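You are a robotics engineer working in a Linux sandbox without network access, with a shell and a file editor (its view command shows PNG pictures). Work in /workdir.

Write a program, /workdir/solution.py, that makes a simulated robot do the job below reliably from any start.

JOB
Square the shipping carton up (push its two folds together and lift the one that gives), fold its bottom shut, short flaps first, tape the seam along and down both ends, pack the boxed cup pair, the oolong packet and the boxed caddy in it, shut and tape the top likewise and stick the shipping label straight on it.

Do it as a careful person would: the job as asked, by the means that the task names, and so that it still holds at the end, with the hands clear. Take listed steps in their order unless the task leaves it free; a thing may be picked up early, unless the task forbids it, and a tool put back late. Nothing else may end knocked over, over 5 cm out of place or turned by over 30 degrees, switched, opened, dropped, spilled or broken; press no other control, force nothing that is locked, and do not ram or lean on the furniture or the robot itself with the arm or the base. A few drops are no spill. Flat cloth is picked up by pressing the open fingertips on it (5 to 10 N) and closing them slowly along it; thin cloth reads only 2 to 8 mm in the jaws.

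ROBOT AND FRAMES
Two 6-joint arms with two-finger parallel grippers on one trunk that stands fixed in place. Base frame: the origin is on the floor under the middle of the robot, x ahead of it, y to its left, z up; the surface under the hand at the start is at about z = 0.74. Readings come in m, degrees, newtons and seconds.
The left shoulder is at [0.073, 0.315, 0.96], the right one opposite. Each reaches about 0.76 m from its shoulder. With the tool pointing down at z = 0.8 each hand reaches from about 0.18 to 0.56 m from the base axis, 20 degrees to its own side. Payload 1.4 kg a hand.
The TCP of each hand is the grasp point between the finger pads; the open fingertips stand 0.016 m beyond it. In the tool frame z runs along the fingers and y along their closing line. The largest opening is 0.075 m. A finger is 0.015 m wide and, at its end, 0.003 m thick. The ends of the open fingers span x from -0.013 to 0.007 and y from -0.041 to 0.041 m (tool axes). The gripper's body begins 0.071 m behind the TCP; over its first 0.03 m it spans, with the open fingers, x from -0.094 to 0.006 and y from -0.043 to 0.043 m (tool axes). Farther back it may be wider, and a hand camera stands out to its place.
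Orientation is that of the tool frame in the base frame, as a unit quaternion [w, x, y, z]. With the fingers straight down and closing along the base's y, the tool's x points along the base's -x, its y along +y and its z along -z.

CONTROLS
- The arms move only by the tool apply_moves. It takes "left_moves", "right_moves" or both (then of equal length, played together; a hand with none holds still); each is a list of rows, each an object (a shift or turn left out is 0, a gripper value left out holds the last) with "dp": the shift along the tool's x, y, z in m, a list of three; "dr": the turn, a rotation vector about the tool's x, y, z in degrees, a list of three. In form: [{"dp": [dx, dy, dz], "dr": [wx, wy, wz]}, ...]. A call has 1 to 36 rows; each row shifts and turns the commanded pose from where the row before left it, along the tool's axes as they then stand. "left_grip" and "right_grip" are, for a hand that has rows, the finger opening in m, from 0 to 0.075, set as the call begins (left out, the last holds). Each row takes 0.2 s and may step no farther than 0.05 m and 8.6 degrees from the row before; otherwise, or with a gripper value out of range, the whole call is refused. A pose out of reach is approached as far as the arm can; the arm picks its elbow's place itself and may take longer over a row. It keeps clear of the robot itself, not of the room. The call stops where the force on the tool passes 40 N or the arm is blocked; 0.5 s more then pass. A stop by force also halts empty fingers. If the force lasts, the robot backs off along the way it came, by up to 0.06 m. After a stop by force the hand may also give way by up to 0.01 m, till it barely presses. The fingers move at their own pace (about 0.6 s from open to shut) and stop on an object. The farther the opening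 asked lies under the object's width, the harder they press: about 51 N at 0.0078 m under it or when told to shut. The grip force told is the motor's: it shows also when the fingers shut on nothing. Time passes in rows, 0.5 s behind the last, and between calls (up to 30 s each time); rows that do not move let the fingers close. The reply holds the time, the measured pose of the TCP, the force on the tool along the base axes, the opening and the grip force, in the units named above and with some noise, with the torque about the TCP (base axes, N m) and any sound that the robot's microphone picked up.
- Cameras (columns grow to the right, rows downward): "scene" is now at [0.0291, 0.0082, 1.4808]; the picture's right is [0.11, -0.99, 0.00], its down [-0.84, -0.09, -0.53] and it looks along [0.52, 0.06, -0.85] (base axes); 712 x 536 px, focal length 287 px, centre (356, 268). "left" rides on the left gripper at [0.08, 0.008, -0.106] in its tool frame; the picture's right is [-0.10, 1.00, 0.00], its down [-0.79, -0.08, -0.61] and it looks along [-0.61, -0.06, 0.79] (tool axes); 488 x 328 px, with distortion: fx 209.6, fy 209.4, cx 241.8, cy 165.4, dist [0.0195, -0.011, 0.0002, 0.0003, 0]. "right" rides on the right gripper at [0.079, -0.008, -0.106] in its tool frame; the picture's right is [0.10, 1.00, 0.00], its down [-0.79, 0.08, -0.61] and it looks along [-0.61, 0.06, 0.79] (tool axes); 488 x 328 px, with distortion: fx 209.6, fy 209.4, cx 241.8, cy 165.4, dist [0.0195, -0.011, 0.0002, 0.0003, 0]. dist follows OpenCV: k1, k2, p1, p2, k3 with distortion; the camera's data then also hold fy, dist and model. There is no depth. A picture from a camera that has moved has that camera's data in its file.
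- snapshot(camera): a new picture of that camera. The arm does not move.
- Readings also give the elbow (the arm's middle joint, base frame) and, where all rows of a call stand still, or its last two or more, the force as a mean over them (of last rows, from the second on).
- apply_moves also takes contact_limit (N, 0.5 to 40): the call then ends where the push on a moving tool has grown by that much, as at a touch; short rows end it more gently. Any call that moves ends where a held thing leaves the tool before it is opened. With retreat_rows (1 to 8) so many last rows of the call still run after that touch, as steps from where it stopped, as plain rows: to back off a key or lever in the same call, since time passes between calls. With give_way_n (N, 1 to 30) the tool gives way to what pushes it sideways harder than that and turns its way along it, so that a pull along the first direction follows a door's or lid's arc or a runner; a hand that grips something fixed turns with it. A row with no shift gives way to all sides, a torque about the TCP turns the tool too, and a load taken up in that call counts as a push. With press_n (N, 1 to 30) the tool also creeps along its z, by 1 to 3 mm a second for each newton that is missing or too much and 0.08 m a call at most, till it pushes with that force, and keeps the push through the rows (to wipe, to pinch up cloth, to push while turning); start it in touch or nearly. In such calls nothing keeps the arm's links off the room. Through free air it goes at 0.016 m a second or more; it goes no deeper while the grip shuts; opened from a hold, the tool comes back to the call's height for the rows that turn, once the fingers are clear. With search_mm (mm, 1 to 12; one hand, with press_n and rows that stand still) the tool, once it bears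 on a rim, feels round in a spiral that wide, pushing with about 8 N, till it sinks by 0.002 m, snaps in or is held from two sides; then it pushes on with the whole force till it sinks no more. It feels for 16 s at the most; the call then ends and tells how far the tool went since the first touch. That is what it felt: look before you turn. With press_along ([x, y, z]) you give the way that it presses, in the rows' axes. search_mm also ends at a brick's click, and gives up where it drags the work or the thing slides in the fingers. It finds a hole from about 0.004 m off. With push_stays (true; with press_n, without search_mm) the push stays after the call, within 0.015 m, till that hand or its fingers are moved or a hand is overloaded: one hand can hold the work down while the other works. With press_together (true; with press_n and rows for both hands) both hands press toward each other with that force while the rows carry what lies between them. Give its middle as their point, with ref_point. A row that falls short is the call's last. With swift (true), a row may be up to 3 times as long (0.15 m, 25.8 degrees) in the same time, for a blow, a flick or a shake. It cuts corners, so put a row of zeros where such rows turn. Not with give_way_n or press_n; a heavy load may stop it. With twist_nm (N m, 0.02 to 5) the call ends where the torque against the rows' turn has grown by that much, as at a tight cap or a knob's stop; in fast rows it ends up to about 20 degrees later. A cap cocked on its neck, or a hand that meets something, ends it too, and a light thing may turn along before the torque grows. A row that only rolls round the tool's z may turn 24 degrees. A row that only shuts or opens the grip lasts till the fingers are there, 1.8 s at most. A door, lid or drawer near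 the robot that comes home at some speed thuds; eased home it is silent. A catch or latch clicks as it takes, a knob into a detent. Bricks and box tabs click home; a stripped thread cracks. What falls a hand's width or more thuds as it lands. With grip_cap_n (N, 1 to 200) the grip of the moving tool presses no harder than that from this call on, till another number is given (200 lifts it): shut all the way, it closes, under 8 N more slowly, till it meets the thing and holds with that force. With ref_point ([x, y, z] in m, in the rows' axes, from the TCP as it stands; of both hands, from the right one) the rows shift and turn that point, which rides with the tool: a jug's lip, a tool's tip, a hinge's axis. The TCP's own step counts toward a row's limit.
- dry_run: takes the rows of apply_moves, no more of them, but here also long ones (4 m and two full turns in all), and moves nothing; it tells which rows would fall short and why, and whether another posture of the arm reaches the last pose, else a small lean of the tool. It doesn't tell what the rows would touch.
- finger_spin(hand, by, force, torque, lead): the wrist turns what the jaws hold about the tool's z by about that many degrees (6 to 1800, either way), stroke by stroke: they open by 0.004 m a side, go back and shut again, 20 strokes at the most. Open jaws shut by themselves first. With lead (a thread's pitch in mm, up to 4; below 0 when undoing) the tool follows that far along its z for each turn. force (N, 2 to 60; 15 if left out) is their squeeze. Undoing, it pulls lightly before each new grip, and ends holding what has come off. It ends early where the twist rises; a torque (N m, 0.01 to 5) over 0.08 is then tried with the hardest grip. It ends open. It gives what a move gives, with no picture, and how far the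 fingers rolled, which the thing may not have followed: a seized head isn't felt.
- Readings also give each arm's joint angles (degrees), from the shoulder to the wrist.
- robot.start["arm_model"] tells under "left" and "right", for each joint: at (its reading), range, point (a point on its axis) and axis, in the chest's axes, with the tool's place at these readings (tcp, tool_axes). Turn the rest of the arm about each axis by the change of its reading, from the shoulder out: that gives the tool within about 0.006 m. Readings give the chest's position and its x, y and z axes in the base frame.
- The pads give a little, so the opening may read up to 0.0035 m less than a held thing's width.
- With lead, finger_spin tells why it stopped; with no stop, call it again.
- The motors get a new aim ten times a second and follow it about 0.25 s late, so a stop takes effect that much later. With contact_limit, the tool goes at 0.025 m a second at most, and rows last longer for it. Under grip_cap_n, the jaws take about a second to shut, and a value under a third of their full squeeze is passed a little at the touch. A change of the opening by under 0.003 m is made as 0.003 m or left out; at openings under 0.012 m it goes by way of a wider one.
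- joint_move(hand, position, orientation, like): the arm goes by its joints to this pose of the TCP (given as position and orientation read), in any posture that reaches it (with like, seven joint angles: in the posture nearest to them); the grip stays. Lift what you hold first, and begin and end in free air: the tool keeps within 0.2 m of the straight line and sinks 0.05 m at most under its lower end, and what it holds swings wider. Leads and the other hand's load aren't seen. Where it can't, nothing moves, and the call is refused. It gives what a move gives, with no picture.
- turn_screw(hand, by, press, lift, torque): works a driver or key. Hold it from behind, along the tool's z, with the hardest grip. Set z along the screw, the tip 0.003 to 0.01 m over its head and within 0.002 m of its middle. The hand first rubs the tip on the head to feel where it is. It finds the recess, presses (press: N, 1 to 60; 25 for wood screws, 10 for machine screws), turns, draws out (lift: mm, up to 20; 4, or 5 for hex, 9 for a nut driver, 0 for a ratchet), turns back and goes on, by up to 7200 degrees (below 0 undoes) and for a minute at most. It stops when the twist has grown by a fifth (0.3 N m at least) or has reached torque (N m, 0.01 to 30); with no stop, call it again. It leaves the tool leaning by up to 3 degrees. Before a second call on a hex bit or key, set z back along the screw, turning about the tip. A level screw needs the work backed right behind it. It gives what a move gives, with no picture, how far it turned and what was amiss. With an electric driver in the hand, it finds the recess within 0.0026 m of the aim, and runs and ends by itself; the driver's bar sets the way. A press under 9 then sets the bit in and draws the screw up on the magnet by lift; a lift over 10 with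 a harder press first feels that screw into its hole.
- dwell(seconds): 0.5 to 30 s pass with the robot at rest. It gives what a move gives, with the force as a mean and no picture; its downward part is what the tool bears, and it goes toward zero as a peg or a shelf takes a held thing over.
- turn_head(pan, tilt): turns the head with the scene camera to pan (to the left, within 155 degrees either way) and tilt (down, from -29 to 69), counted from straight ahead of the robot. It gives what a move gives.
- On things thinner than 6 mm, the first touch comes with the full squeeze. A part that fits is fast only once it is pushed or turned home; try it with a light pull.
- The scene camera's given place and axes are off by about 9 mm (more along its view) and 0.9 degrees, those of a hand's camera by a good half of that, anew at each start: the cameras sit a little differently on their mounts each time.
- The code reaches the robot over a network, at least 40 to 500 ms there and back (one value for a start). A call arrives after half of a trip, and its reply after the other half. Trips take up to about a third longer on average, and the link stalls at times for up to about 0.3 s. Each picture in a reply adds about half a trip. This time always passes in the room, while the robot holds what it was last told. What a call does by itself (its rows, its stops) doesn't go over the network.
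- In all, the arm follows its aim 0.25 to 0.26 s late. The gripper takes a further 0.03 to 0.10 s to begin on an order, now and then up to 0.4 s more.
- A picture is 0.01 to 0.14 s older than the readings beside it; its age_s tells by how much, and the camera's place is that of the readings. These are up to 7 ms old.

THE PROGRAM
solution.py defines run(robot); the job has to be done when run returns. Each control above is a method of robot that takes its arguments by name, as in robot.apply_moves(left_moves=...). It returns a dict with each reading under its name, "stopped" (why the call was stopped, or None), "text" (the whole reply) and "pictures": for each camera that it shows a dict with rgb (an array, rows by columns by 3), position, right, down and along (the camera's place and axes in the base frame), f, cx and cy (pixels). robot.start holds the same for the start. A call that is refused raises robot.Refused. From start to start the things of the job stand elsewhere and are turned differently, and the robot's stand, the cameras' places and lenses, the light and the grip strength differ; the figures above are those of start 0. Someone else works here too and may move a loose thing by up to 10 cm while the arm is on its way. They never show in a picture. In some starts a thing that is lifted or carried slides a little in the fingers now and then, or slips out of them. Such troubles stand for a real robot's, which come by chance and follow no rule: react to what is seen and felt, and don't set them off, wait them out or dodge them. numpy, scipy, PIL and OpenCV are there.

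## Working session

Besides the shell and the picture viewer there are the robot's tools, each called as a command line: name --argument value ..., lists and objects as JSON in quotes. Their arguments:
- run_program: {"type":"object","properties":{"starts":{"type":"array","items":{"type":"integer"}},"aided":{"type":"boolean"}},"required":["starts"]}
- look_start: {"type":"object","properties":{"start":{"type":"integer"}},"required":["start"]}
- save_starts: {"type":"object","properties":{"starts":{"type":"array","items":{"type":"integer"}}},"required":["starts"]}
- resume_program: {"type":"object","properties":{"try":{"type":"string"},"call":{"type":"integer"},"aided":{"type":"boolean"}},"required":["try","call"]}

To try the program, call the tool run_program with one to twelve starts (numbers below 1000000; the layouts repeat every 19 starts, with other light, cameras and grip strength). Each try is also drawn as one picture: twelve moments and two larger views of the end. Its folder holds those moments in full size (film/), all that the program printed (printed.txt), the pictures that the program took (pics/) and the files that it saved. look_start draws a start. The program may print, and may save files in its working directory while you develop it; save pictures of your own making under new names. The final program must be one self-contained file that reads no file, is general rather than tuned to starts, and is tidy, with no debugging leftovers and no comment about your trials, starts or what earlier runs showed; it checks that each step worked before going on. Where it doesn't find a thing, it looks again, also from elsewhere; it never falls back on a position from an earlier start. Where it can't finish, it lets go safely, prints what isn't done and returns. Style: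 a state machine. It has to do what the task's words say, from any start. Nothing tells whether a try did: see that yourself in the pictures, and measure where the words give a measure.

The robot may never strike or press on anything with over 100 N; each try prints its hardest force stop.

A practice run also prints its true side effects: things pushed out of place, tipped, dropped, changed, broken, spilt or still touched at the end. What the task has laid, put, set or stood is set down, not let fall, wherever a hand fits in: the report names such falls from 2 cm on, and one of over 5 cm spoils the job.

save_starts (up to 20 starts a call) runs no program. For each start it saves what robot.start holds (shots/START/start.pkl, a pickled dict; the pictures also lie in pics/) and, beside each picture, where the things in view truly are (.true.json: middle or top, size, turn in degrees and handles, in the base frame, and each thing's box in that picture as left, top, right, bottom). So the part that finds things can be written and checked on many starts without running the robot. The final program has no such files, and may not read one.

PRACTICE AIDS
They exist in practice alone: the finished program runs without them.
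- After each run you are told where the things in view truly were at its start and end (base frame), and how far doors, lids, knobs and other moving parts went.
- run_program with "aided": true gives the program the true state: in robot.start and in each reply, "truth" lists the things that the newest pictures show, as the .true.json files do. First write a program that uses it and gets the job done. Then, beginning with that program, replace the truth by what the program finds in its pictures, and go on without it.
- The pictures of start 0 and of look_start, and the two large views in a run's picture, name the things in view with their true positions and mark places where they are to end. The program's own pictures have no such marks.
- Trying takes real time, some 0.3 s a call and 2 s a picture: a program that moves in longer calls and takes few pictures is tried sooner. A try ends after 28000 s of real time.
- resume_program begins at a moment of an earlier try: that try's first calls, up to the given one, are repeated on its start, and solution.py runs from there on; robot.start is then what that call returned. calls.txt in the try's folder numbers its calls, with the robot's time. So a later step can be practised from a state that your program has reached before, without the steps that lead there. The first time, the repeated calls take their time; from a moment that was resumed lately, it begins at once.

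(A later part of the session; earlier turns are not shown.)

```bash
cd /workdir && ls && cat lib0.py && cat lib1.py
```

```text
__pycache__
e1.py
e10.py
e11.py
e12.py
e13.py
e14.py
e15.py
e16.py
e17.py
e18.py
e19.py
e2.py
e3.py
e4.py
e5.py
e6.py
e7.py
e8.py
e9.py
grid.py
kin.py
last.sh
lib0.py
lib1.py
lib2.py
mk.sh
pics
rect.py
runs
shots
show.sh
solution.py
start0
t.py
tmp
import math, json, pickle
import numpy as np
import cv2
from scipy.spatial.transform import Rotation as Rot
np.set_printoptions(precision=4, suppress=True, linewidth=170)
A=np.array
def Rx(d): return Rot.from_euler('x',d,degrees=True).as_matrix()
def Ry(d): return Rot.from_euler('y',d,degrees=True).as_matrix()
def Rz(d): return Rot.from_euler('z',d,degrees=True).as_matrix()
def unit(v):
    v=np.asarray(v,float); return v/np.linalg.norm(v)
def q2R(q): return Rot.from_quat([q[1],q[2],q[3],q[0]]).as_matrix()
def R2q(R):
    q=Rot.from_matrix(R).as_quat(); return [float(q[3]),float(q[0]),float(q[1]),float(q[2])]
def rvec(R): return Rot.from_matrix(R).as_rotvec(degrees=True)
def rmat(v): return Rot.from_rotvec(v,degrees=True).as_matrix()
DOWN=np.diag([-1.,1,-1])
SIDE={'left':1,'right':-1}
LIM=A([[-148,173],[-88,118],[2,175],[-88,88],[2,178],[-118,118]],float)
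def fk(h,q,full=False):
    s=SIDE[h]
    R=Rz(-s*q[0]); p=A([.06,.3*s,.96])+R@[.02,0,0]; pts=[p]
    R=R@Ry(q[1]); p=p+R@[0,0,.264]; pts.append(p)
    R=R@Ry(q[2]); p=p+R@[-.06,0,.245]; pts.append(p)
    R=R@Ry(q[3]); p=p+R@[0,0,.074]; pts.append(p)
    R=R@Rx(-s*q[4])@Ry(q[5])@Rx(90*s)
    p=p+R@[.044,0,.1663]; pts.append(p)
    return (p,R,pts) if full else (p,R)
def ik(h,p,R):
    s=SIDE[h]
    w=np.asarray(p)-R@[.044,0,.1663]-[.06,.3*s,.96]
    az=math.degrees(math.atan2(w[1],w[0]))
    M=Rz(-az)@R@Rx(-90*s)
    b=math.degrees(math.acos(np.clip(M[1,1],-1,1)))
    sg=-s
    a=math.degrees(math.atan2(sg*M[0,1],sg*M[2,1])); c=math.degrees(math.atan2(sg*M[1,0],-sg*M[1,2]))
    if a<-60: a+=360
    r=math.hypot(w[0],w[1])-.02-.074*math.sin(math.radians(a)); z=w[2]-.074*math.cos(math.radians(a))
    l1,l2=.264,math.hypot(.06,.245); d=math.hypot(r,z)
    ce=(d*d-l1*l1-l2*l2)/(2*l1*l2)
    e=math.acos(np.clip(ce,-1,1))
    q2=math.degrees(math.atan2(r,z)-math.atan2(l2*math.sin(e),l1+l2*math.cos(e)))
    q3=math.degrees(e+math.atan2(.06,.245))
    q=A([-s*az,q2,q3,a-q2-q3,b,c])
    m=min((q-LIM[:,0]).min(),(LIM[:,1]-q).min(),(l1+l2-d)*1000)
    return q,m
def look_R(h,along,up=(0,0,1)):
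    s=SIDE[h]
    Ct=A([[-.1*s,1,0],[-.79,-.08*s,-.61],[-.61,-.06*s,.79]]).T
    u,_,vt=np.linalg.svd(Ct); Ct=u@vt
    z=unit(along); x=unit(np.cross(z,up)); y=np.cross(z,x)
    return np.column_stack([x,y,z])@Ct.T
def look_pose(h,eye,target,up=None):
    d=A(target,float)-eye
    R=look_R(h,d,(0,0,-1) if up is None else up)
    return A(eye)-R@[.08,.008*SIDE[h],-.106],R
def view(h,target,dist,az,el,off=18,roll=0):
    """camera pose looking at target from direction (az,el), the target 'off' degrees up in the picture"""
    d=-A([math.cos(math.radians(el))*math.cos(math.radians(az)),math.cos(math.radians(el))*math.sin(math.radians(az)),math.sin(math.radians(el))])
    eye=A(target)-dist*d
    s=SIDE[h]
    Ct=A([[-.1*s,1,0],[-.79,-.08*s,-.61],[-.61,-.06*s,.79]]).T
    u,_,vt=np.linalg.svd(Ct); Ct=u@vt
    x=A([math.sin(math.radians(az)),-math.cos(math.radians(az)),0]); y=np.cross(d,x)
    R=np.column_stack([x,y,d])@Rz(roll)@Rx(-off)@Ct.T
    return eye-R@[.08,.008*s,-.106],R
class Cam:
    def __init__(s,pic):
        s.p=A(pic['position'],float); R=np.column_stack([pic['right'],pic['down'],pic['along']]).astype(float)
        u,_,vt=np.linalg.svd(R); s.R=u@vt
        s.K=A([[pic['f'],0,pic['cx']],[0,pic.get('fy',pic['f']),pic['cy']],[0,0,1.]]); s.d=A(pic.get('dist',[0.]*5),float); s.rgb=pic.get('rgb')
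    def proj(s,P):
        c=(np.atleast_2d(P)-s.p)@s.R; x=c[:,:2]/c[:,2:]; r2=(x*x).sum(1,keepdims=True)
        x=x*(1+s.d[0]*r2+s.d[1]*r2*r2)
        return x*[s.K[0,0],s.K[1,1]]+s.K[:2,2]
    def ray(s,uv):
        x=cv2.undistortPoints(A(uv,float).reshape(-1,1,2),s.K,s.d)[:,0]
        return np.c_[x,np.ones(len(x))]@s.R.T
    def onz(s,uv,z):
        d=s.ray(uv); return s.p+d*((z-s.p[2])/d[:,2:])
    def moved(s,x):
        import copy
        c=copy.copy(s); c.p=s.p+x[:3]; c.R=rmat(x[3:6])@s.R; return c
def corners(t):
    return A(t['centre'])+A([[i,j,k] for i in(-.5,.5) for j in(-.5,.5) for k in(-.5,.5)])*t['size']@Rz(t['yaw']).T
def jac(h,q):
    """columns: m per degree, degrees per degree"""
    p,R=fk(h,q); J=np.zeros((6,6))
    for j in range(6):
        d=np.zeros(6); d[j]=.01; p2,R2=fk(h,q+d); J[:3,j]=(p2-p)/.01; J[3:,j]=rvec(R2@R.T)/.01
    return J
HANDS=('left','right')
_LOG=open('log.txt','w')
def log(*a): print(*a,file=_LOG,flush=True)
TIP=A([-.003,0,.016])
def tip(p,R,t=TIP): return (A(p,float)-R@t,R)
KP=A([80,80,80,10,10,10.])
class Bot:
    def __init__(s,robot):
        s.r=robot; s.last=robot.start; s.truth={}; s.note(robot.start); s.quiet=False
        s.cmd={}; s.aim={}; s.lead={}; s.trim={}; s.band={}; s.push={}; s.at={h:TIP for h in HANDS}
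        for h in HANDS:
            s.sync(h); s.trim[h]=np.zeros(6); s.band[h]=A([.35,1.3,.95,.9,.85,.85])
        s.v={}
        if globals().get('SAVED'):
            import base64
            s.__dict__.update(pickle.loads(base64.b64decode(SAVED)))
    def mark(s,name):
        pickle.dump({k:v for k,v in s.__dict__.items() if k not in('r','last')},open('mark_%s.pkl'%name,'wb'))
        open('marks.txt','a').write('%s %.3f\n'%(name,s.last['time'])); log('MARK',name,s.last['time'])
    def sync(s,h):
        s.cmd[h]=s.pose(h); s.aim[h]=s.pose(h); s.lead[h]=np.zeros(6); s.push[h]=np.zeros(3)
    def note(s,r):
        s.last={**s.last,**r}
        for l in r['text'].split('\n'):
            if not l.startswith(('time','left_','right_','chest','head pan','left joints allow','right joints allow','pictures','taken','stops so')) and l.strip(): log('  >>',l)
        for t in r.get('truth',[]) or []: s.truth[t['name']]=t
        return r
    def pose(s,h):
        return A(s.last[h+'_position']),q2R(s.last[h+'_orientation'])
    def force(s,h): return A(s.last[h+'_ft_force'])
    def q(s,h): return np.delete(s.last[h+'_joint angles'],2)
    def interp(s,a,b,n):
        v=rvec(a[1].T@b[1])
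        return [(a[0]+(b[0]-a[0])*k/n,a[1]@rmat(v*k/n)) for k in range(1,n+1)]
    def nsteps(s,a,b,step,turn):
        return max(1,int(math.ceil(max(np.linalg.norm(b[0]-a[0])/step,np.linalg.norm(rvec(a[1].T@b[1]))/turn))))
    def play(s,paths,grip=None,push={},hold=0,**kw):
        out={h:[] for h in paths}; prev={h:s.cmd[h] for h in paths}; qs={h:ik(h,*s.aim[h])[0] for h in paths}; moved={}
        N=len(next(iter(paths.values())))
        for k in range(N):
            nx={}
            for h,path in paths.items():
                q,m=ik(h,*path[k]); dq=q-qs[h]; qs[h]=q
                if m<-1.5: raise RuntimeError('IK %s %d %s %s %.1f'%(h,k,path[k][0],q,m))
                s.lead[h]+=(np.sign(dq)-s.lead[h])*np.minimum(1,np.abs(dq)/.12)
                F=s.push[h]+(A(push.get(h,s.push[h]))-s.push[h])*min(1,(k+1)/max(1,N-hold)); ff=0
                if F.any():
                    J=jac(h,q); J[:3]*=180/np.pi; ff=np.degrees(J.T@np.r_[F,np.cross(path[k][1]@s.at[h],F)]/KP)
                nx[h]=fk(h,np.clip(q+ff+s.lead[h]*s.band[h]+s.trim[h],LIM[:,0]+.5,LIM[:,1]-.5))
            n=max(s.nsteps(prev[h],nx[h],.049,8.5) for h in paths)
            for h in paths: out[h]+=s.interp(prev[h],nx[h],n); prev[h]=nx[h]
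        for h in paths: s.aim[h]=paths[h][-1]; s.push[h]=A(push.get(h,s.push[h]),float)
        n=len(next(iter(out.values()))); size=int(math.ceil(n/math.ceil(n/36))); s.cut=False
        for i in range(0,n,size):
            args=dict(kw)
            for h,path in out.items():
                rows=[]; p0,R0=s.cmd[h]
                for p,R in path[i:i+size]:
                    rows.append({'dp':[float(x) for x in R0.T@(p-p0)],'dr':[float(x) for x in rvec(R0.T@R)]}); p0,R0=p,R
                args[h+'_moves']=rows; s.cmd[h]=(p0,R0)
                if grip and h in grip: args[h+'_grip']=grip[h]
            r=s.note(s.r.apply_moves(**args))
            if r['stopped'] or 'out of reach' in r['text']:
                for h in paths: s.sync(h)
                s.cut=True
                break
        return r
    def go(s,step=.03,turn=6,grip=None,hold=1,kw={},learn=False,push={},rows=1,joints=False,**way):
        way={h:(w if isinstance(w,list) else [w]) for h,w in way.items()}
        cur={h:s.aim[h] for h in way}; paths={h:[] for h in way}
        for k in range(max(len(w) for w in way.values())):
            tg={}
            for h,w in way.items():
                p,R=w[min(k,len(w)-1)]
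                tg[h]=(cur[h][0] if p is None else A(p,float),cur[h][1] if R is None else R)
            n=max(rows,*[s.nsteps(cur[h],tg[h],step,turn) for h in way])
            qq={h:(ik(h,*cur[h])[0],ik(h,*tg[h])[0]) for h in way}
            if joints: n=max(n,*[int(np.abs(b-a).max()/turn)+1 for a,b in qq.values()])
            for h in way:
                seg=s.interp(cur[h],tg[h],n); cur[h]=tg[h]; a,b=qq[h]
                paths[h]+=[(p,fk(h,a+(b-a)*(i+1)/n)[1]) for i,(p,R) in enumerate(seg)] if joints else seg
        for h in way: paths[h]+=[cur[h]]*hold
        r=s.play(paths,grip,push,hold,**kw)
        for h in way:
            if not s.quiet: s.show(h)
            if learn and not s.cut: s.learn(h)
        return r
    def learn(s,h,gain=.5):
        e=np.clip(ik(h,*s.aim[h])[0]-ik(h,*s.pose(h))[0],-3,3)
        s.trim[h]+=gain*e*np.abs(s.lead[h])
    def settle(s,*hs):
        for h in hs:
            e=ik(h,*s.aim[h])[0]-ik(h,*s.pose(h))[0]
            big=np.abs(e)>A([.15,.35,.2,.3,.3,.3])
            same=e*s.lead[h]>0
            s.trim[h]+=np.where(big,np.where(same,1,.5)*e,0); s.lead[h]=np.where(big,np.sign(e),s.lead[h])
        s.go(**{h:(None,None) for h in hs})
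    def show(s,h):
        p,R=s.pose(h); c=s.aim[h]
        log('t%.1f'%s.last['time'],h[0],p,'e',np.round((p-c[0])*1000).astype(int),np.round(rvec(R@c[1].T),1),'F',s.force(h),'w',s.last[h+'_width'])
    def rel(s,h,d): return (s.aim[h][0]+d,None)
    def snap(s,cam,name=None):
        r=s.note(s.r.snapshot(camera=cam)); pic=r['pictures'][cam]
        if name:
            cv2.imwrite(name+'.png',pic['rgb'][:,:,::-1]); pickle.dump(r,open(name+'.pkl','wb'))
        return pic
    def dump(s,key='carton'):
        for n,t in s.truth.items():
            if key in n: log('   ',n,{k:v for k,v in t.items() if k not in('name','box','moves','shut_open')})
    def carton(s,name=None,cams=('scene',)):
        s.truth={}
        for c in cams: s.snap(c,name and name+'_'+c[0])
        t=s.truth; o=''
        if 'shipping carton' in t: c=t['shipping carton']; o+='front c %s yaw %s tilt %s |'%(c['centre'],c['yaw'],c['tilt'])
        if 'shipping carton inside' in t: c=t['shipping carton inside']; o+='in %s %s |'%(c['top'],c['yaw'])
        for n in sorted(t):
            if n.startswith('shipping carton ') and 'now' in t[n]: o+=' %s=%d'%(''.join(w[0] for w in n.split()[2:]),t[n]['now'])
        log('   CARTON',name,o)
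```

```bash
cd /workdir && cat lib2.py && cat e18.py && cat mk.sh last.sh show.sh && cat e9.py e10.py e17.py
```

```text
def square(b,zl=.7425,zr=.750):
    RL=Rx(-42)@DOWN; RR=Rx(42)@DOWN
    b.carton(); c=b.truth['shipping carton']; X,Y,_=c['centre']; Z=Rz(c['yaw']+90); C=A([X,Y,0])
    L=tip(C+Z@[0,.112,.77],Z@RL); Rr=tip(C+Z@[0,-.252,.77],Z@RR)
    b.go(left=[([X,Y+.13,.9],RL),L],right=[([X,Y-.24,.9],RR),Rr],grip={'left':0,'right':0})
    b.quiet=True
    b.settle('left','right')
    b.go(step=.005,left=b.rel('left',[0,0,zl-.77]),right=b.rel('right',[0,0,zr-.77]))
    b.settle('left','right')
    b.quiet=False
    b.go(step=.005,left=b.rel('left',Z@[0,-.01,0]),right=b.rel('right',Z@[0,.01,0]))
    b.go(rows=3,left=(None,None),right=(None,None),push={'left':Z@[0,-6,0],'right':Z@[0,6,0]})
    b.go(step=.005,right=b.rel('right',[0,0,.015]))
    for F in (14,22):
        b.go(rows=4,left=(None,None),right=(None,None),push={'left':Z@[0,-F,-.05*F],'right':Z@[0,F,0]}); b.carton()
        if b.cut or b.truth['shipping carton left wall']['now']>5: break
    return C,Z
def roll_poses(c,half,phi,Z=np.eye(3),s=72,t=35):
    return {h:tip(A(c)+Z@[0,sg*half,0],Z@Ry(-t)@Rx(-sg*s)@DOWN@Rz(-sg*phi)) for h,sg in SIDE.items()}
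def multi(ps): return {h:[p[h] for p in ps] for h in HANDS}
def side_R(h,s,t=0,Z=np.eye(3)):
    sg=SIDE[h]; return Z@Ry(-t)@Rx(-sg*s)@Rz(-sg*90)@DOWN
def true_box(b):
    b.carton(); t=b.truth['shipping carton']; w=b.truth.get('shipping carton left wall') or b.truth.get('shipping carton right wall')
    c=b.truth['shipping carton inside']; sk=(w['now']-90) if w else 0
    return A([*c['top'][:2],0]),c['yaw']+90,sk
def short_at(C,Z,h,a,r=.06,s=45,t=0,off=.003):
    sg=SIDE[h]; a=math.radians(a)
    return tip(C+Z@[0,sg*(.102-r*math.sin(a)+off*math.cos(a)),r*math.cos(a)+off*math.sin(a)],side_R(h,s,t,Z))
def long_at(C,Z,h,a,r=.055,y=.035,s=50,off=.006):
    sg=SIDE[h]; a=math.radians(a)
    return tip(C+Z@[-sg*(.072-r*math.sin(a)+off*math.cos(a)),sg*y,.004+r*math.cos(a)+off*math.sin(a)*.5],side_R(h,s,0,Z))
def gun_frame(b):
    g=b.truth['red tape gun']; R=Rz(g['yaw']); return A(g['centre'])+R@[.1415,-.0505,0],R
def on(F,p,R): return F[0]+F[1]@A(p,float),F[1]@R
NAT=(A([-.228,.0335,-.006]),Ry(-15)@DOWN)
MIR=(A([-.197,.0335,-.006]),Ry(-10)@Rz(180)@DOWN)
def up(P,d): return (P[0]+[0,0,d],P[1])
def pick(b,h,P,w=.05):
    b.go(joints=True,grip={h:w},**{h:up(P,.1)}); b.go(**{h:up(P,.055)}); b.settle(h)
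    b.go(step=.012,**{h:P}); b.settle(h); b.go(hold=4,grip={h:0},**{h:(None,None)})
def get_gun(b):
    b.snap('scene'); b.snap('right'); F=gun_frame(b)
    pick(b,'right',on(F,*NAT)); b.dump('gun')
    R=Rz(-55); F2=(A([F[0][0]-.22,-.22,F[0][2]])-R@[NAT[0][0],NAT[0][1],0],R)
    b.go(step=.01,right=up(on(F,*NAT),.03),push={'right':[0,0,4.5]})
    b.go(step=.015,right=up(on(F2,*NAT),.03))
    b.go(step=.008,right=on(F2,*NAT),push={'right':[0,0,0]})
    b.go(hold=3,right=(None,None),grip={'right':.05}); b.go(right=up(on(F2,*NAT),.1))
    b.snap('scene'); b.snap('right'); b.dump('gun'); F2=gun_frame(b)
    pick(b,'right',on(F2,*MIR))
    b.go(step=.01,right=up(on(F2,*MIR),.03),push={'right':[0,0,4.5]})
    b.go(right=up(on(F2,*MIR),.15))
UPR=A([[0,0,-1],[0,-1,0],[-1,0,0.]])
def gun_at(p,lean=0,Z=np.eye(3)): return on((A(p,float),Z@Rx(-lean)@UPR),*MIR)
def end_R(h,rho,dl=18,fw=8):
    """tool pointing in along the seam, dl down, fw forward; camera down, rolled rho toward the robot"""
    sg=SIDE[h]; z=Rz(sg*fw)@Rx(sg*dl)@A([0,-sg,0.]); c=A([-math.sin(math.radians(rho)),0,-math.cos(math.radians(rho))])
    x=unit(c-z*(c@z)); return np.column_stack([x,np.cross(z,x),z])
def q_at(C,Z,h,p,rho,w,back=.03,**k):
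    """the lower finger's straight edge, 'back' behind its tip, at p=(v,|u|,height)"""
    R=end_R(h,rho,**k); n=-np.sign(R[2,1])
    return tip(C+Z@[p[0],SIDE[h]*p[1],p[2]],Z@R,A([.006,n*(w/2+.003+.2*back),.016-back]))
def flap_at(C,Z,h,side,a,u,s,r=.057,off=.006,phi=0):
    """closed tips on the long flap on 'side' (+1 far) bent by a"""
    sg=SIDE[h]; a=math.radians(a)
    return tip(C+Z@[side*(.072-r*math.sin(a)+off*math.cos(a)),u,.004+r*math.cos(a)+off*math.sin(a)*.5],Z@Rx(-sg*s)@Rz(-sg*phi)@DOWN)
def close_flaps(b,C,Z):
    S=lambda p,rho,w,back=.04: q_at(C,Z,'right',p,rho,w,back,fw=5,dl=20)
    H=lambda p,back=.04: q_at(C,Z,'left',(p[0]+.02,p[1],p[2]),0,0,back,fw=5,dl=20)
    Q=lambda p,rho,w,back=.04: {'left':H(p,back),'right':S(p,rho,w,back)}
    both=lambda F: {h:Z@[F[0],SIDE[h]*F[1],F[2]] for h in HANDS}
    V=-.024
    b.go(joints=True,grip={'left':0,'right':.075},**multi([{h:b.rel(h,[0,SIDE[h]*.02,.02]) for h in HANDS},Q((V,.135,.058),10,.075,0)])); b.settle(*HANDS); b.carton('a')
    b.go(step=.01,**multi([Q((V,.1,.058),10,.075,0),Q((V,.075,.054),10,.075,0),Q((V,.055,.037),10,.075,0)]),push=both((0,-2,-1))); b.carton('b')
    b.go(step=.01,**multi([Q((V,.052,.012),10,.075,0),Q((V,.1,.0),15,.075)]),push=both((0,0,-8))); b.carton('c')
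    for rho,w in((30,.067),(45,.05),(58,.034),(66,.024)):
        b.go(rows=3,right=S((V,.1,.0),rho,w),grip={'right':w}); b.carton('d%d'%rho)
    b.mark('a')
    b.go(step=.012,left=[H((V+.015,.105,.03)),H((V+.03,.13,.09))],push={'left':[0,0,0]}); b.carton('e')
    F=lambda a,**k: flap_at(C,Z,'left',1,a,0,52,**k)
    b.go(joints=True,left=[up(F(-15),.05),F(-15)]); b.settle('left'); b.carton('f')
    for aa,f in(((5,25),(-2.5,-1)),((40,55),(-2,-2)),((70,85),(0,-3)),((92,),(0,-7))):
        b.go(step=.012,left=[F(a) for a in aa],push={'left':Z@[f[0],0,f[1]]}); b.carton('g%d'%aa[-1])
    b.mark('b')
    b.go(rows=3,right=S((V-.01,.1,.004),35,.07),grip={'right':.07},push={'right':[0,0,0]}); b.carton()
    b.go(step=.012,right=[S((V-.01,.12,.02),30,.07),S((V-.01,.165,.04),30,.07)]); b.carton('h')
    N=lambda a,**k: flap_at(C,Z,'right',-1,a,-.06,50,phi=90,**k)
    b.go(joints=True,grip={'right':0},right=[up(N(-10),.03),N(-10)]); b.settle('right'); b.carton('i')
    for aa,f in(((15,35),(2,-1)),((55,75),(1,-3)),((92,),(0,-5))):
        b.go(step=.012,right=[N(a) for a in aa],push={'right':Z@[f[0],0,f[1]]}); b.carton('j%d'%aa[-1])
    b.r.dwell(seconds=8); b.mark('c')
    b.go(step=.012,left=[F(a) for a in(70,45,30)],right=[N(a) for a in(70,45,30)],push=both((0,0,0))); b.carton('k')
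    b.go(**{h:b.rel(h,[0,SIDE[h]*.12,.06]) for h in HANDS}); b.carton('l'); b.mark('d')
def run(robot):
    b=Bot(robot)
    C2,yaw,sk=true_box(b); log(C2,yaw,sk); Z=Rz(yaw); C=C2+[0,0,.903]+Z@[0,.07*math.radians(sk),0]
    close_flaps(b,C,Z)
#!/bin/bash
# mk.sh eN.py [run mark]
cat lib0.py lib1.py lib2.py "$1" > solution.py
if [ -n "$2" ]; then d=$(ls -d runs/$2*); echo "SAVED='$(base64 -w0 $d/mark_$3.pkl)'" >> solution.py
python3 - <<P
t=[float(l.split()[1]) for l in open('$d/marks.txt') if l.split()[0]=='$3'][-1]
c=[l.split() for l in open('$d/calls.txt') if l[0].isdigit()]
print('$d',t,[x for x in c if abs(float(x[1])-t)<.15])
P
fi
python3 -m py_compile solution.py
#!/bin/bash
ls -d runs/* | tail -1
#!/bin/bash
# show.sh crop scale cols names...
d=$(./last.sh); crop=$1; sc=$2; cols=$3; shift 3; f=""
for k in "$@"; do [ -f $d/${k}_s.png ] && f="$f $d/${k}_s.png:$crop"; [ -f $d/$k.png ] && f="$f $d/$k.png"; done
python3 grid.py tmp/a.png $cols $sc $f
def run(robot):
    b=Bot(robot)
    C,Z=square(b)
    def at(th,r=.142,dy=0,tilt=42,t=TIP):
        a=math.radians(th); return tip(C+Z@[0,dy-.1-r*math.cos(a),.7435+r*math.sin(a)],Z@Rx(tilt)@DOWN,t)
    L0=b.aim['left'][0]
    def step(th,F,dy=0,**k):
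        t=math.radians(th); d=Z@unit([0,.2+.14*math.cos(t),-.14*math.sin(t)])
        g=k.pop('grip',None)
        b.go(step=.012,left=(L0+Z@[0,dy,0],None),right=at(th,dy=dy,**k),push={'left':-F*d*[1,1,0],'right':F*d},grip=g); b.carton('t%d'%th)
    for th,F in((12,14),(20,12),(30,9),(45,6),(60,4)): step(th,F)
    step(75,3,-.03,grip={'right':.035},t=A([-.003,0,.004]),r=.144)
    step(90,3,-.06,t=A([-.003,0,.004]),r=.144)
    step(112,2,-.09,t=A([-.003,0,.006]),r=.144)
    b.mark('a')
    b.snap('left','fork')
    b.go(step=.012,left=b.rel('left',[0,.02,.012]),right=at(120,.144,-.09,36,A([-.003,0,.008])),push={'left':[0,0,0],'right':[0,0,-5]}); b.carton()
    b.go(left=([.3,.4,.9],DOWN))
    for top in(130,150,170):
        b.go(step=.012,right=[at(th,.144,-.09,30,A([-.003,0,.01])) for th in range(120,top+1,10)],push={'right':[0,0,-3]}); b.carton('o%d'%top)
        if top==150: b.snap('left','fork2')
        b.go(step=.012,right=[at(th,.146,-.09,36,A([-.003,0,.008])) for th in range(top,115,-10)],push={'right':[0,0,-1]}); b.carton()
        if top<150: continue
        b.go(step=.012,right=[at(th,.15,-.09,42,A([-.003,0,.006])) for th in range(110,49,-10)],push={'right':[0,0,0]}); b.carton('r%d'%top)
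        robot.dwell(seconds=10); b.carton()
        break
    b.mark('b')
def run(robot):
    b=Bot(robot)
    c=A([.454,.045,.813]); ph=20
    b.go(grip={'left':0,'right':0},**multi([roll_poses(c+[0,0,.1],.16,ph),roll_poses(c,.125,ph)]))
    b.settle('left','right'); b.carton('a')
    b.go(step=.008,**roll_poses(c,.1035,ph))
    b.go(rows=3,left=(None,None),right=(None,None),push={'left':[0,-6,0],'right':[0,6,0]}); b.carton('b')
    c2=A([.42,.02,.90])
    b.go(step=.015,**roll_poses(c2,.1035,ph)); b.carton('c')
    b.go(turn=6,**multi([roll_poses(c2,.1035,ph+k) for k in (15,30,45)])); b.carton('d')
    b.go(turn=6,**multi([roll_poses(c2,.1035,ph+k) for k in (60,75,90)])); b.carton('e')
    b.mark('a')
    b.go(step=.008,**roll_poses(c2-[0,0,.043],.1035,ph+90)); b.carton('f')
    b.go(rows=3,left=(None,None),right=(None,None),push={'left':[0,0,0],'right':[0,0,0]})
    b.go(step=.01,**roll_poses(c2-[0,0,.043],.14,ph+90)); b.carton('g'); b.dump()
    b.mark('b')
def run(robot):
    b=Bot(robot)
    X=.45; y0=-.09
    b.go(joints=True,left=view('left',[X,0,.77],.33,115,25,20,0))
    k=0
    for F,lean in((10,0),(20,0),(10,-30),(10,25)):
        b.go(right=gun_at([X,y0,.79],lean),push={'right':[0,0,4.5]})
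        b.go(step=.01,right=gun_at([X,y0,.762],lean))
        b.go(rows=3,hold=5,right=(None,None),push={'right':[0,0,4.5-F]})
        b.go(step=.006,right=gun_at([X,y0+.05,.762],lean)); b.snap('left','u%d'%k)
        b.go(step=.006,right=gun_at([X,y0+.05,.79],lean),push={'right':[0,0,4.5]}); b.snap('left','v%d'%k); k+=1
```

```bash
cd /workdir && cat e19.py; ls runs | tail -5; cat grid.py; cat shots/2/pics/000_scene.true.json | head -c 6000
```

```text
def run(robot):
    b=Bot(robot); b.quiet=True
    C=A([.43,.024,.903]); Z=Rz(-3)
    S=lambda a: np.interp(a,[-90,0,90,135,170],[10,45,25,5,-10])
    def out(top,wait=0):
        up=[short_at(C,Z,'right',a,s=S(a)) for a in np.linspace(-30,top,9)]
        b.go(step=.012,right=up); b.show('right'); b.carton('in%d'%top)
        if wait: robot.dwell(seconds=wait)
        b.go(step=.02,right=up[::-1]); b.carton()
    def back(top,wait=0):
        b.go(right=[tip(C+[0,-.05,.1],side_R('right',10)),tip(C+[0,-.005,.09],side_R('right',0)),tip(C+[0,-.005,.02],side_R('right',0))])
        b.go(step=.012,right=[short_at(C,Z,'right',a,s=0,r=.05,off=-.004) for a in np.linspace(50,top,8)]); b.show('right'); b.carton('out%d'%top)
        if wait: robot.dwell(seconds=wait)
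        b.go(step=.02,right=[short_at(C,Z,'right',a,s=0,r=r,off=-.004) for a,r in ((-10,.05),(0,.09))]); b.carton()
        b.go(right=[short_at(C,Z,'right',-60,s=30,r=.11),short_at(C,Z,'right',-70,s=60,r=.06)])
    out(125); back(-20); out(90); back(-60); out(90); out(125)
025_start2
026_start2
027_start2
028_start2
029_start2
import sys,cv2,numpy as np
# grid.py out cols scale files...
out,cols,sc=sys.argv[1],int(sys.argv[2]),float(sys.argv[3]); ims=[]
for f in sys.argv[4:]:
    crop=None
    if ':' in f: f,c=f.split(':'); crop=list(map(int,c.split(',')))
    im=cv2.imread(f)
    if im is None: continue
    if crop: im=im[crop[1]:crop[3],crop[0]:crop[2]]
    im=cv2.resize(im,None,fx=sc,fy=sc,interpolation=cv2.INTER_CUBIC if sc>1 else cv2.INTER_AREA)
    cv2.putText(im,f.split('/')[-1][:-4],(3,14),0,.5,(0,255,255),1); ims.append(im)
H=max(i.shape[0] for i in ims);W=max(i.shape[1] for i in ims)
ims=[cv2.copyMakeBorder(i,0,H-i.shape[0],0,W-i.shape[1],0) for i in ims]
while len(ims)%cols: ims.append(ims[0]*0)
cv2.imwrite(out,np.vstack([np.hstack(ims[i:i+cols]) for i in range(0,len(ims),cols)]))
{"time_s": 0.0, "things": [{"name": "shipping carton", "centre": [0.451, 0.109, 0.742], "size": [0.2, 0.096, 0.004], "yaw": -90.0, "tilt": 0, "foot_top_z": [0.74, 0.743]}, {"name": "boxed cup pair", "centre": [0.312, 0.384, 0.759], "size": [0.104, 0.054, 0.038], "yaw": -35.0, "tilt": 0, "foot_top_z": [0.74, 0.778], "box": [213, 288, 264, 333]}, {"name": "shipping carton inside", "top": [0.408, 0.109, 0.813], "size": [0.188, 0.128], "yaw": -90.0}, {"name": "oolong packet", "centre": [0.453, 0.318, 0.757], "size": [0.088, 0.05, 0.034], "yaw": 132.0, "tilt": 0, "foot_top_z": [0.74, 0.774], "box": [263, 255, 301, 286]}, {"name": "boxed caddy", "centre": [0.554, 0.417, 0.76], "size": [0.054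, 0.054, 0.04], "yaw": -129.0, "tilt": 0, "foot_top_z": [0.74, 0.78], "box": [258, 226, 276, 250]}, {"name": "shipping label", "centre": [0.628, -0.335, 0.815], "size": [0.062, 0.1, 0.0], "yaw": -90.0, "tilt": 0, "foot_top_z": [0.814, 0.816]}, {"name": "shipping carton back bottom flap", "centre": [0.366, -0.03, 0.751], "handles": [[0.339, -0.063, 0.751]], "moves": "turns", "axis": [0.0, -1.0, 0.0], "pivot": [0.402, -0.031, 0.751], "now": 0.0, "shut_open": [90.0, 0.0], "box": [361, 304, 440, 344]}, {"name": "millstone lid", "centre": [0.345, 0.51, 0.752], "size": [0.058, 0.058, 0.024], "yaw": 90.0, "tilt": 0, "foot_top_z": [0.74, 0.764], "box": [190, 282, 213, 302]}, {"name": "shipping carton back wall", "centre": [0.45, -0.031, 0.751], "moves": "turns", "axis": [-1.0, 0.0, 0.0], "pivot": [0.449, -0.131, 0.749], "now": 178.0, "shut_open": [90.0, 0.0], "box": [365, 273, 407, 311]}, {"name": "shipping carton front bottom flap", "centre": [0.367, 0.109, 0.742], "handles": [[0.34, 0.142, 0.742]], "moves": "turns", "axis": [0.0, 1.0, 0.0], "pivot": [0.402, 0.109, 0.742], "now": 0.0, "shut_open": [90.0, 0.0], "box": [308, 304, 382, 334]}, {"name": "millstone bowl", "centre": [0.475, 0.524, 0.771], "size": [0.083, 0.06, 0.062], "yaw": -30.0, "tilt": 0, "foot_top_z": [0.74, 0.802], "box": [197, 235, 228, 266]}, {"name": "shipping carton left bottom flap", "centre": [0.371, 0.14, 0.748], "handles": [[0.343, 0.117, 0.749]], "moves": "turns", "axis": [0.0, -1.0, 0.03], "pivot": [0.406, 0.139, 0.748], "now": 0.0, "shut_open": [90.0, 0.0], "box": [308, 293, 364, 327]}, {"name": "shipping carton left wall", "centre": [0.451, 0.139, 0.748], "moves": "turns", "axis": [-1.0, 0.0, 0.0], "pivot": [0.45, 0.069, 0.749], "now": 2.0, "shut_open": [90.0, 0.0], "box": [315, 267, 372, 302]}, {"name":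 "infuser basket", "centre": [0.335, 0.6, 0.758], "size": [0.057, 0.057, 0.037], "yaw": 90.0, "tilt": 0, "foot_top_z": [0.74, 0.777], "box": [163, 276, 180, 298]}, {"name": "shipping carton back top flap", "centre": [0.534, -0.031, 0.751], "handles": [[0.561, -0.031, 0.751]], "moves": "turns", "axis": [0.0, 1.0, 0.0], "pivot": [0.498, -0.031, 0.751], "now": 0.0, "shut_open": [90.0, 0.0], "box": [373, 253, 414, 276]}, {"name": "shipping carton left top flap", "centre": [0.531, 0.139, 0.748], "handles": [[0.558, 0.139, 0.748]], "moves": "turns", "axis": [0.0, 1.0, -0.03], "pivot": [0.495, 0.139, 0.748], "now": 0.0, "shut_open": [90.0, 0.0], "box": [325, 248, 375, 274]}]}
```

View /workdir/start0/pics/000_scene.png

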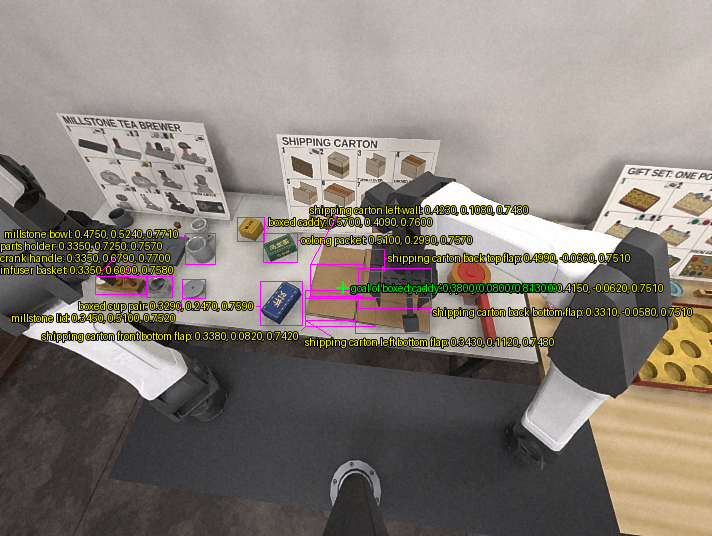

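```bash
cd /workdir && ls runs; cat e11.py e12.py; for r in 016 017 018; do echo == $r; grep CARTON runs/${r}*/log.txt | sed 's/front c.*tilt//; s/ ltf=[-0-9]*//; s/ rtf=[-0-9]*//; s/ bw=[0-9]*//; s/ rw=[0-9]*//' | cut -c1-130 | head -30; done
```

```text
002_start1
003_start17
004_start17
005_start17
006_start17
007_start17
007_start2
008_start17
009_start17
010_start2
011_start2
012_start2
013_start2
014_start2
015_start2
016_start2
017_start2
018_start2
019_start2
020_start2
021_start2
022_start2
023_start2
024_start2
025_start2
026_start2
027_start2
028_start2
029_start2
def run(robot):
    b=Bot(robot)
    C=A([.43,.022,.903]); Z=Rz(-4)
    def at(h,a,r=.056,s=45,t=15,off=.003):
        sg=SIDE[h]; a=math.radians(a)
        p=C+Z@[0,sg*(.102-r*math.sin(a)+off*math.cos(a)),r*math.cos(a)+off*math.sin(a)]
        return tip(p,Z@Ry(-t)@Rx(-sg*s)@Rz(-sg*90)@DOWN)
    b.go(joints=True,**{h:[b.rel(h,[0,SIDE[h]*.02,.1]),at(h,-25,s=60)] for h in HANDS}); b.settle(*HANDS); b.carton('a')
    b.go(step=.012,**{h:[at(h,a,s=60-a/5) for a in (-10,10,30,50)] for h in HANDS}); b.carton('b')
    b.go(step=.012,**{h:[at(h,a,s=60-a/5) for a in (70,90)] for h in HANDS}); b.carton('c')
    b.mark('a')
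    if not b.cut:
        for a in (105,120,135,150):
            b.go(step=.012,**{h:at(h,a,s=35,r=.045) for h in HANDS}); b.carton('d%d'%a)
            if b.cut: break
    b.go(step=.012,**{h:[at(h,a,s=35,r=.05) for a in (90,60,30,0)] for h in HANDS}); b.carton('e')
    robot.dwell(seconds=10); b.carton('f')
    b.mark('b')
def run(robot):
    b=Bot(robot)
    C=A([.43,.022,.903]); Z=Rz(-5)
    def at(h,a,r=.06,s=45,t=0,off=.003):
        sg=SIDE[h]; a=math.radians(a)
        p=C+Z@[0,sg*(.102-r*math.sin(a)+off*math.cos(a)),r*math.cos(a)+off*math.sin(a)]
        return tip(p,Z@Ry(-t)@Rx(-sg*s)@Rz(-sg*90)@DOWN)
    RL=Rz(-2)@Rx(-48)@Rz(-90)@DOWN; P=A([.360,.098,.972])
    b.go(joints=True,grip={'left':.04},left=[b.rel('left',[0,.02,.1]),(P-RL[:,2]*.06,RL)],right=[b.rel('right',[0,-.02,.1]),at('right',-25,s=45)]); b.settle(*HANDS)
    b.go(step=.012,left=(P,RL)); b.go(rows=4,left=(None,None),grip={'left':0}); b.carton('a')
    b.mark('a')
    S=lambda a: np.interp(a,[0,90,135,170],[45,25,5,-10])
    b.quiet=True
    for top,wait in((45,0),(90,0),(90,15),(115,0),(140,0),(170,0)):
        up=[at('right',a,s=S(a)) for a in np.linspace(0,top,7)]
        b.go(step=.012,right=up); b.show('right'); b.carton('d%d'%top)
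        if wait: robot.dwell(seconds=wait)
        b.go(step=.02,right=up[::-1]); b.carton()
    b.mark('b')
== 016
   CARTON a  90 |in [0.43, 0.027, 0.901] -92.0 | bbf=0 fbf=0 ftf=0 lbf=0 lw=86 rbf=0
   CARTON b  90 |in [0.43, 0.027, 0.901] -92.0 | bbf=0 fbf=0 ftf=0 lbf=0 lw=86 rbf=0
   CARTON c  90 |in [0.429, 0.027, 0.901] -91.0 | bbf=0 fbf=0 ftf=0 lbf=0 lw=86 rbf=1
   CARTON e  90 |in [0.433, 0.021, 0.901] -85.0 | bbf=0 btf=0 fbf=-2 ftf=0 lbf=3 lw=102 rbf=4
   CARTON f  90 |in [0.433, 0.021, 0.901] -85.0 | bbf=0 btf=0 fbf=-2 ftf=0 lbf=3 lw=102 rbf=4
== 017
   CARTON a  90 |in [0.43, 0.027, 0.901] -92.0 | bbf=0 fbf=0 ftf=0 lbf=0 lw=86 rbf=0
   CARTON b  90 |in [0.443, 0.034, 0.901] -92.0 | bbf=-2 btf=5 fbf=-3 ftf=0 lbf=40 lw=81 rbf=34
   CARTON c  91 |in [0.457, 0.025, 0.9] -92.0 | bbf=-4 btf=15 fbf=-3 ftf=-1 lbf=63 lw=85 rbf=65
   CARTON d105  91 |in [0.46, 0.024, 0.899] -92.0 | bbf=-3 btf=17 fbf=-3 ftf=-2 lbf=66 lw=85 rbf=67
   CARTON d120  92 |in [0.462, 0.024, 0.899] -92.0 | bbf=-3 btf=19 fbf=-5 ftf=-3 lbf=75 lw=86 rbf=71
   CARTON d135  91 |in [0.463, 0.023, 0.899] -93.0 | bbf=-1 btf=19 fbf=-7 ftf=-3 lbf=85 lw=87 rbf=83
   CARTON d150  91 |in [0.456, 0.024, 0.9] -92.0 | bbf=-1 fbf=-4 ftf=0 lbf=111 lw=87 rbf=82
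   CARTON e  90 |in [0.441, 0.029, 0.901] -94.0 | bbf=-1 fbf=-1 ftf=1 lbf=57 lw=87 rbf=43
   CARTON f  90 |in [0.441, 0.029, 0.901] -94.0 | bbf=-1 fbf=-1 ftf=1 lbf=57 lw=87 rbf=43
== 018
   CARTON a  90 |in [0.43, 0.027, 0.901] -92.0 | bbf=0 fbf=0 ftf=0 lbf=0 lw=86 rbf=0
   CARTON d45  90 |in [0.431, 0.026, 0.901] -92.0 | bbf=0 fbf=0 ftf=0 lbf=0 lw=106 rbf=8
   CARTON None  90 |in [0.431, 0.026, 0.901] -92.0 | bbf=0 fbf=0 ftf=0 lbf=0 lw=93 rbf=1
   CARTON d90  90 |in [0.431, 0.026, 0.901] -92.0 | bbf=0 btf=0 fbf=0 ftf=0 lbf=0 lw=92 rbf=82
   CARTON None  90 |in [0.431, 0.026, 0.901] -92.0 | bbf=0 fbf=0 ftf=0 lbf=0 lw=92 rbf=41
   CARTON d90  90 |in [0.431, 0.026, 0.901] -92.0 | bbf=0 btf=0 fbf=0 ftf=0 lbf=0 lw=92 rbf=84
   CARTON None  90 |in [0.431, 0.026, 0.901] -92.0 | bbf=0 fbf=0 ftf=0 lbf=0 lw=92 rbf=49
   CARTON d115  90 |in [0.431, 0.026, 0.901] -92.0 | bbf=0 btf=0 fbf=0 ftf=0 lbf=0 lw=92 rbf=114
   CARTON None  90 |in [0.431, 0.026, 0.901] -92.0 | bbf=0 fbf=0 ftf=0 lbf=0 lw=92 rbf=60
   CARTON d140  90 | bbf=0 btf=0 fbf=0 ftf=0 lbf=0 lw=86 rbf=133
   CARTON None  90 |in [0.431, 0.025, 0.901] -92.0 | bbf=0 fbf=0 ftf=0 lbf=0 lw=87 rbf=71
   CARTON d170  90 | bbf=0 btf=0 fbf=0 ftf=0 lbf=0 lw=85 rbf=142
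   CARTON None  90 |in [0.427, 0.019, 0.901] -93.0 | bbf=0 fbf=0 ftf=0 lbf=0 lw=87 rbf=90
```

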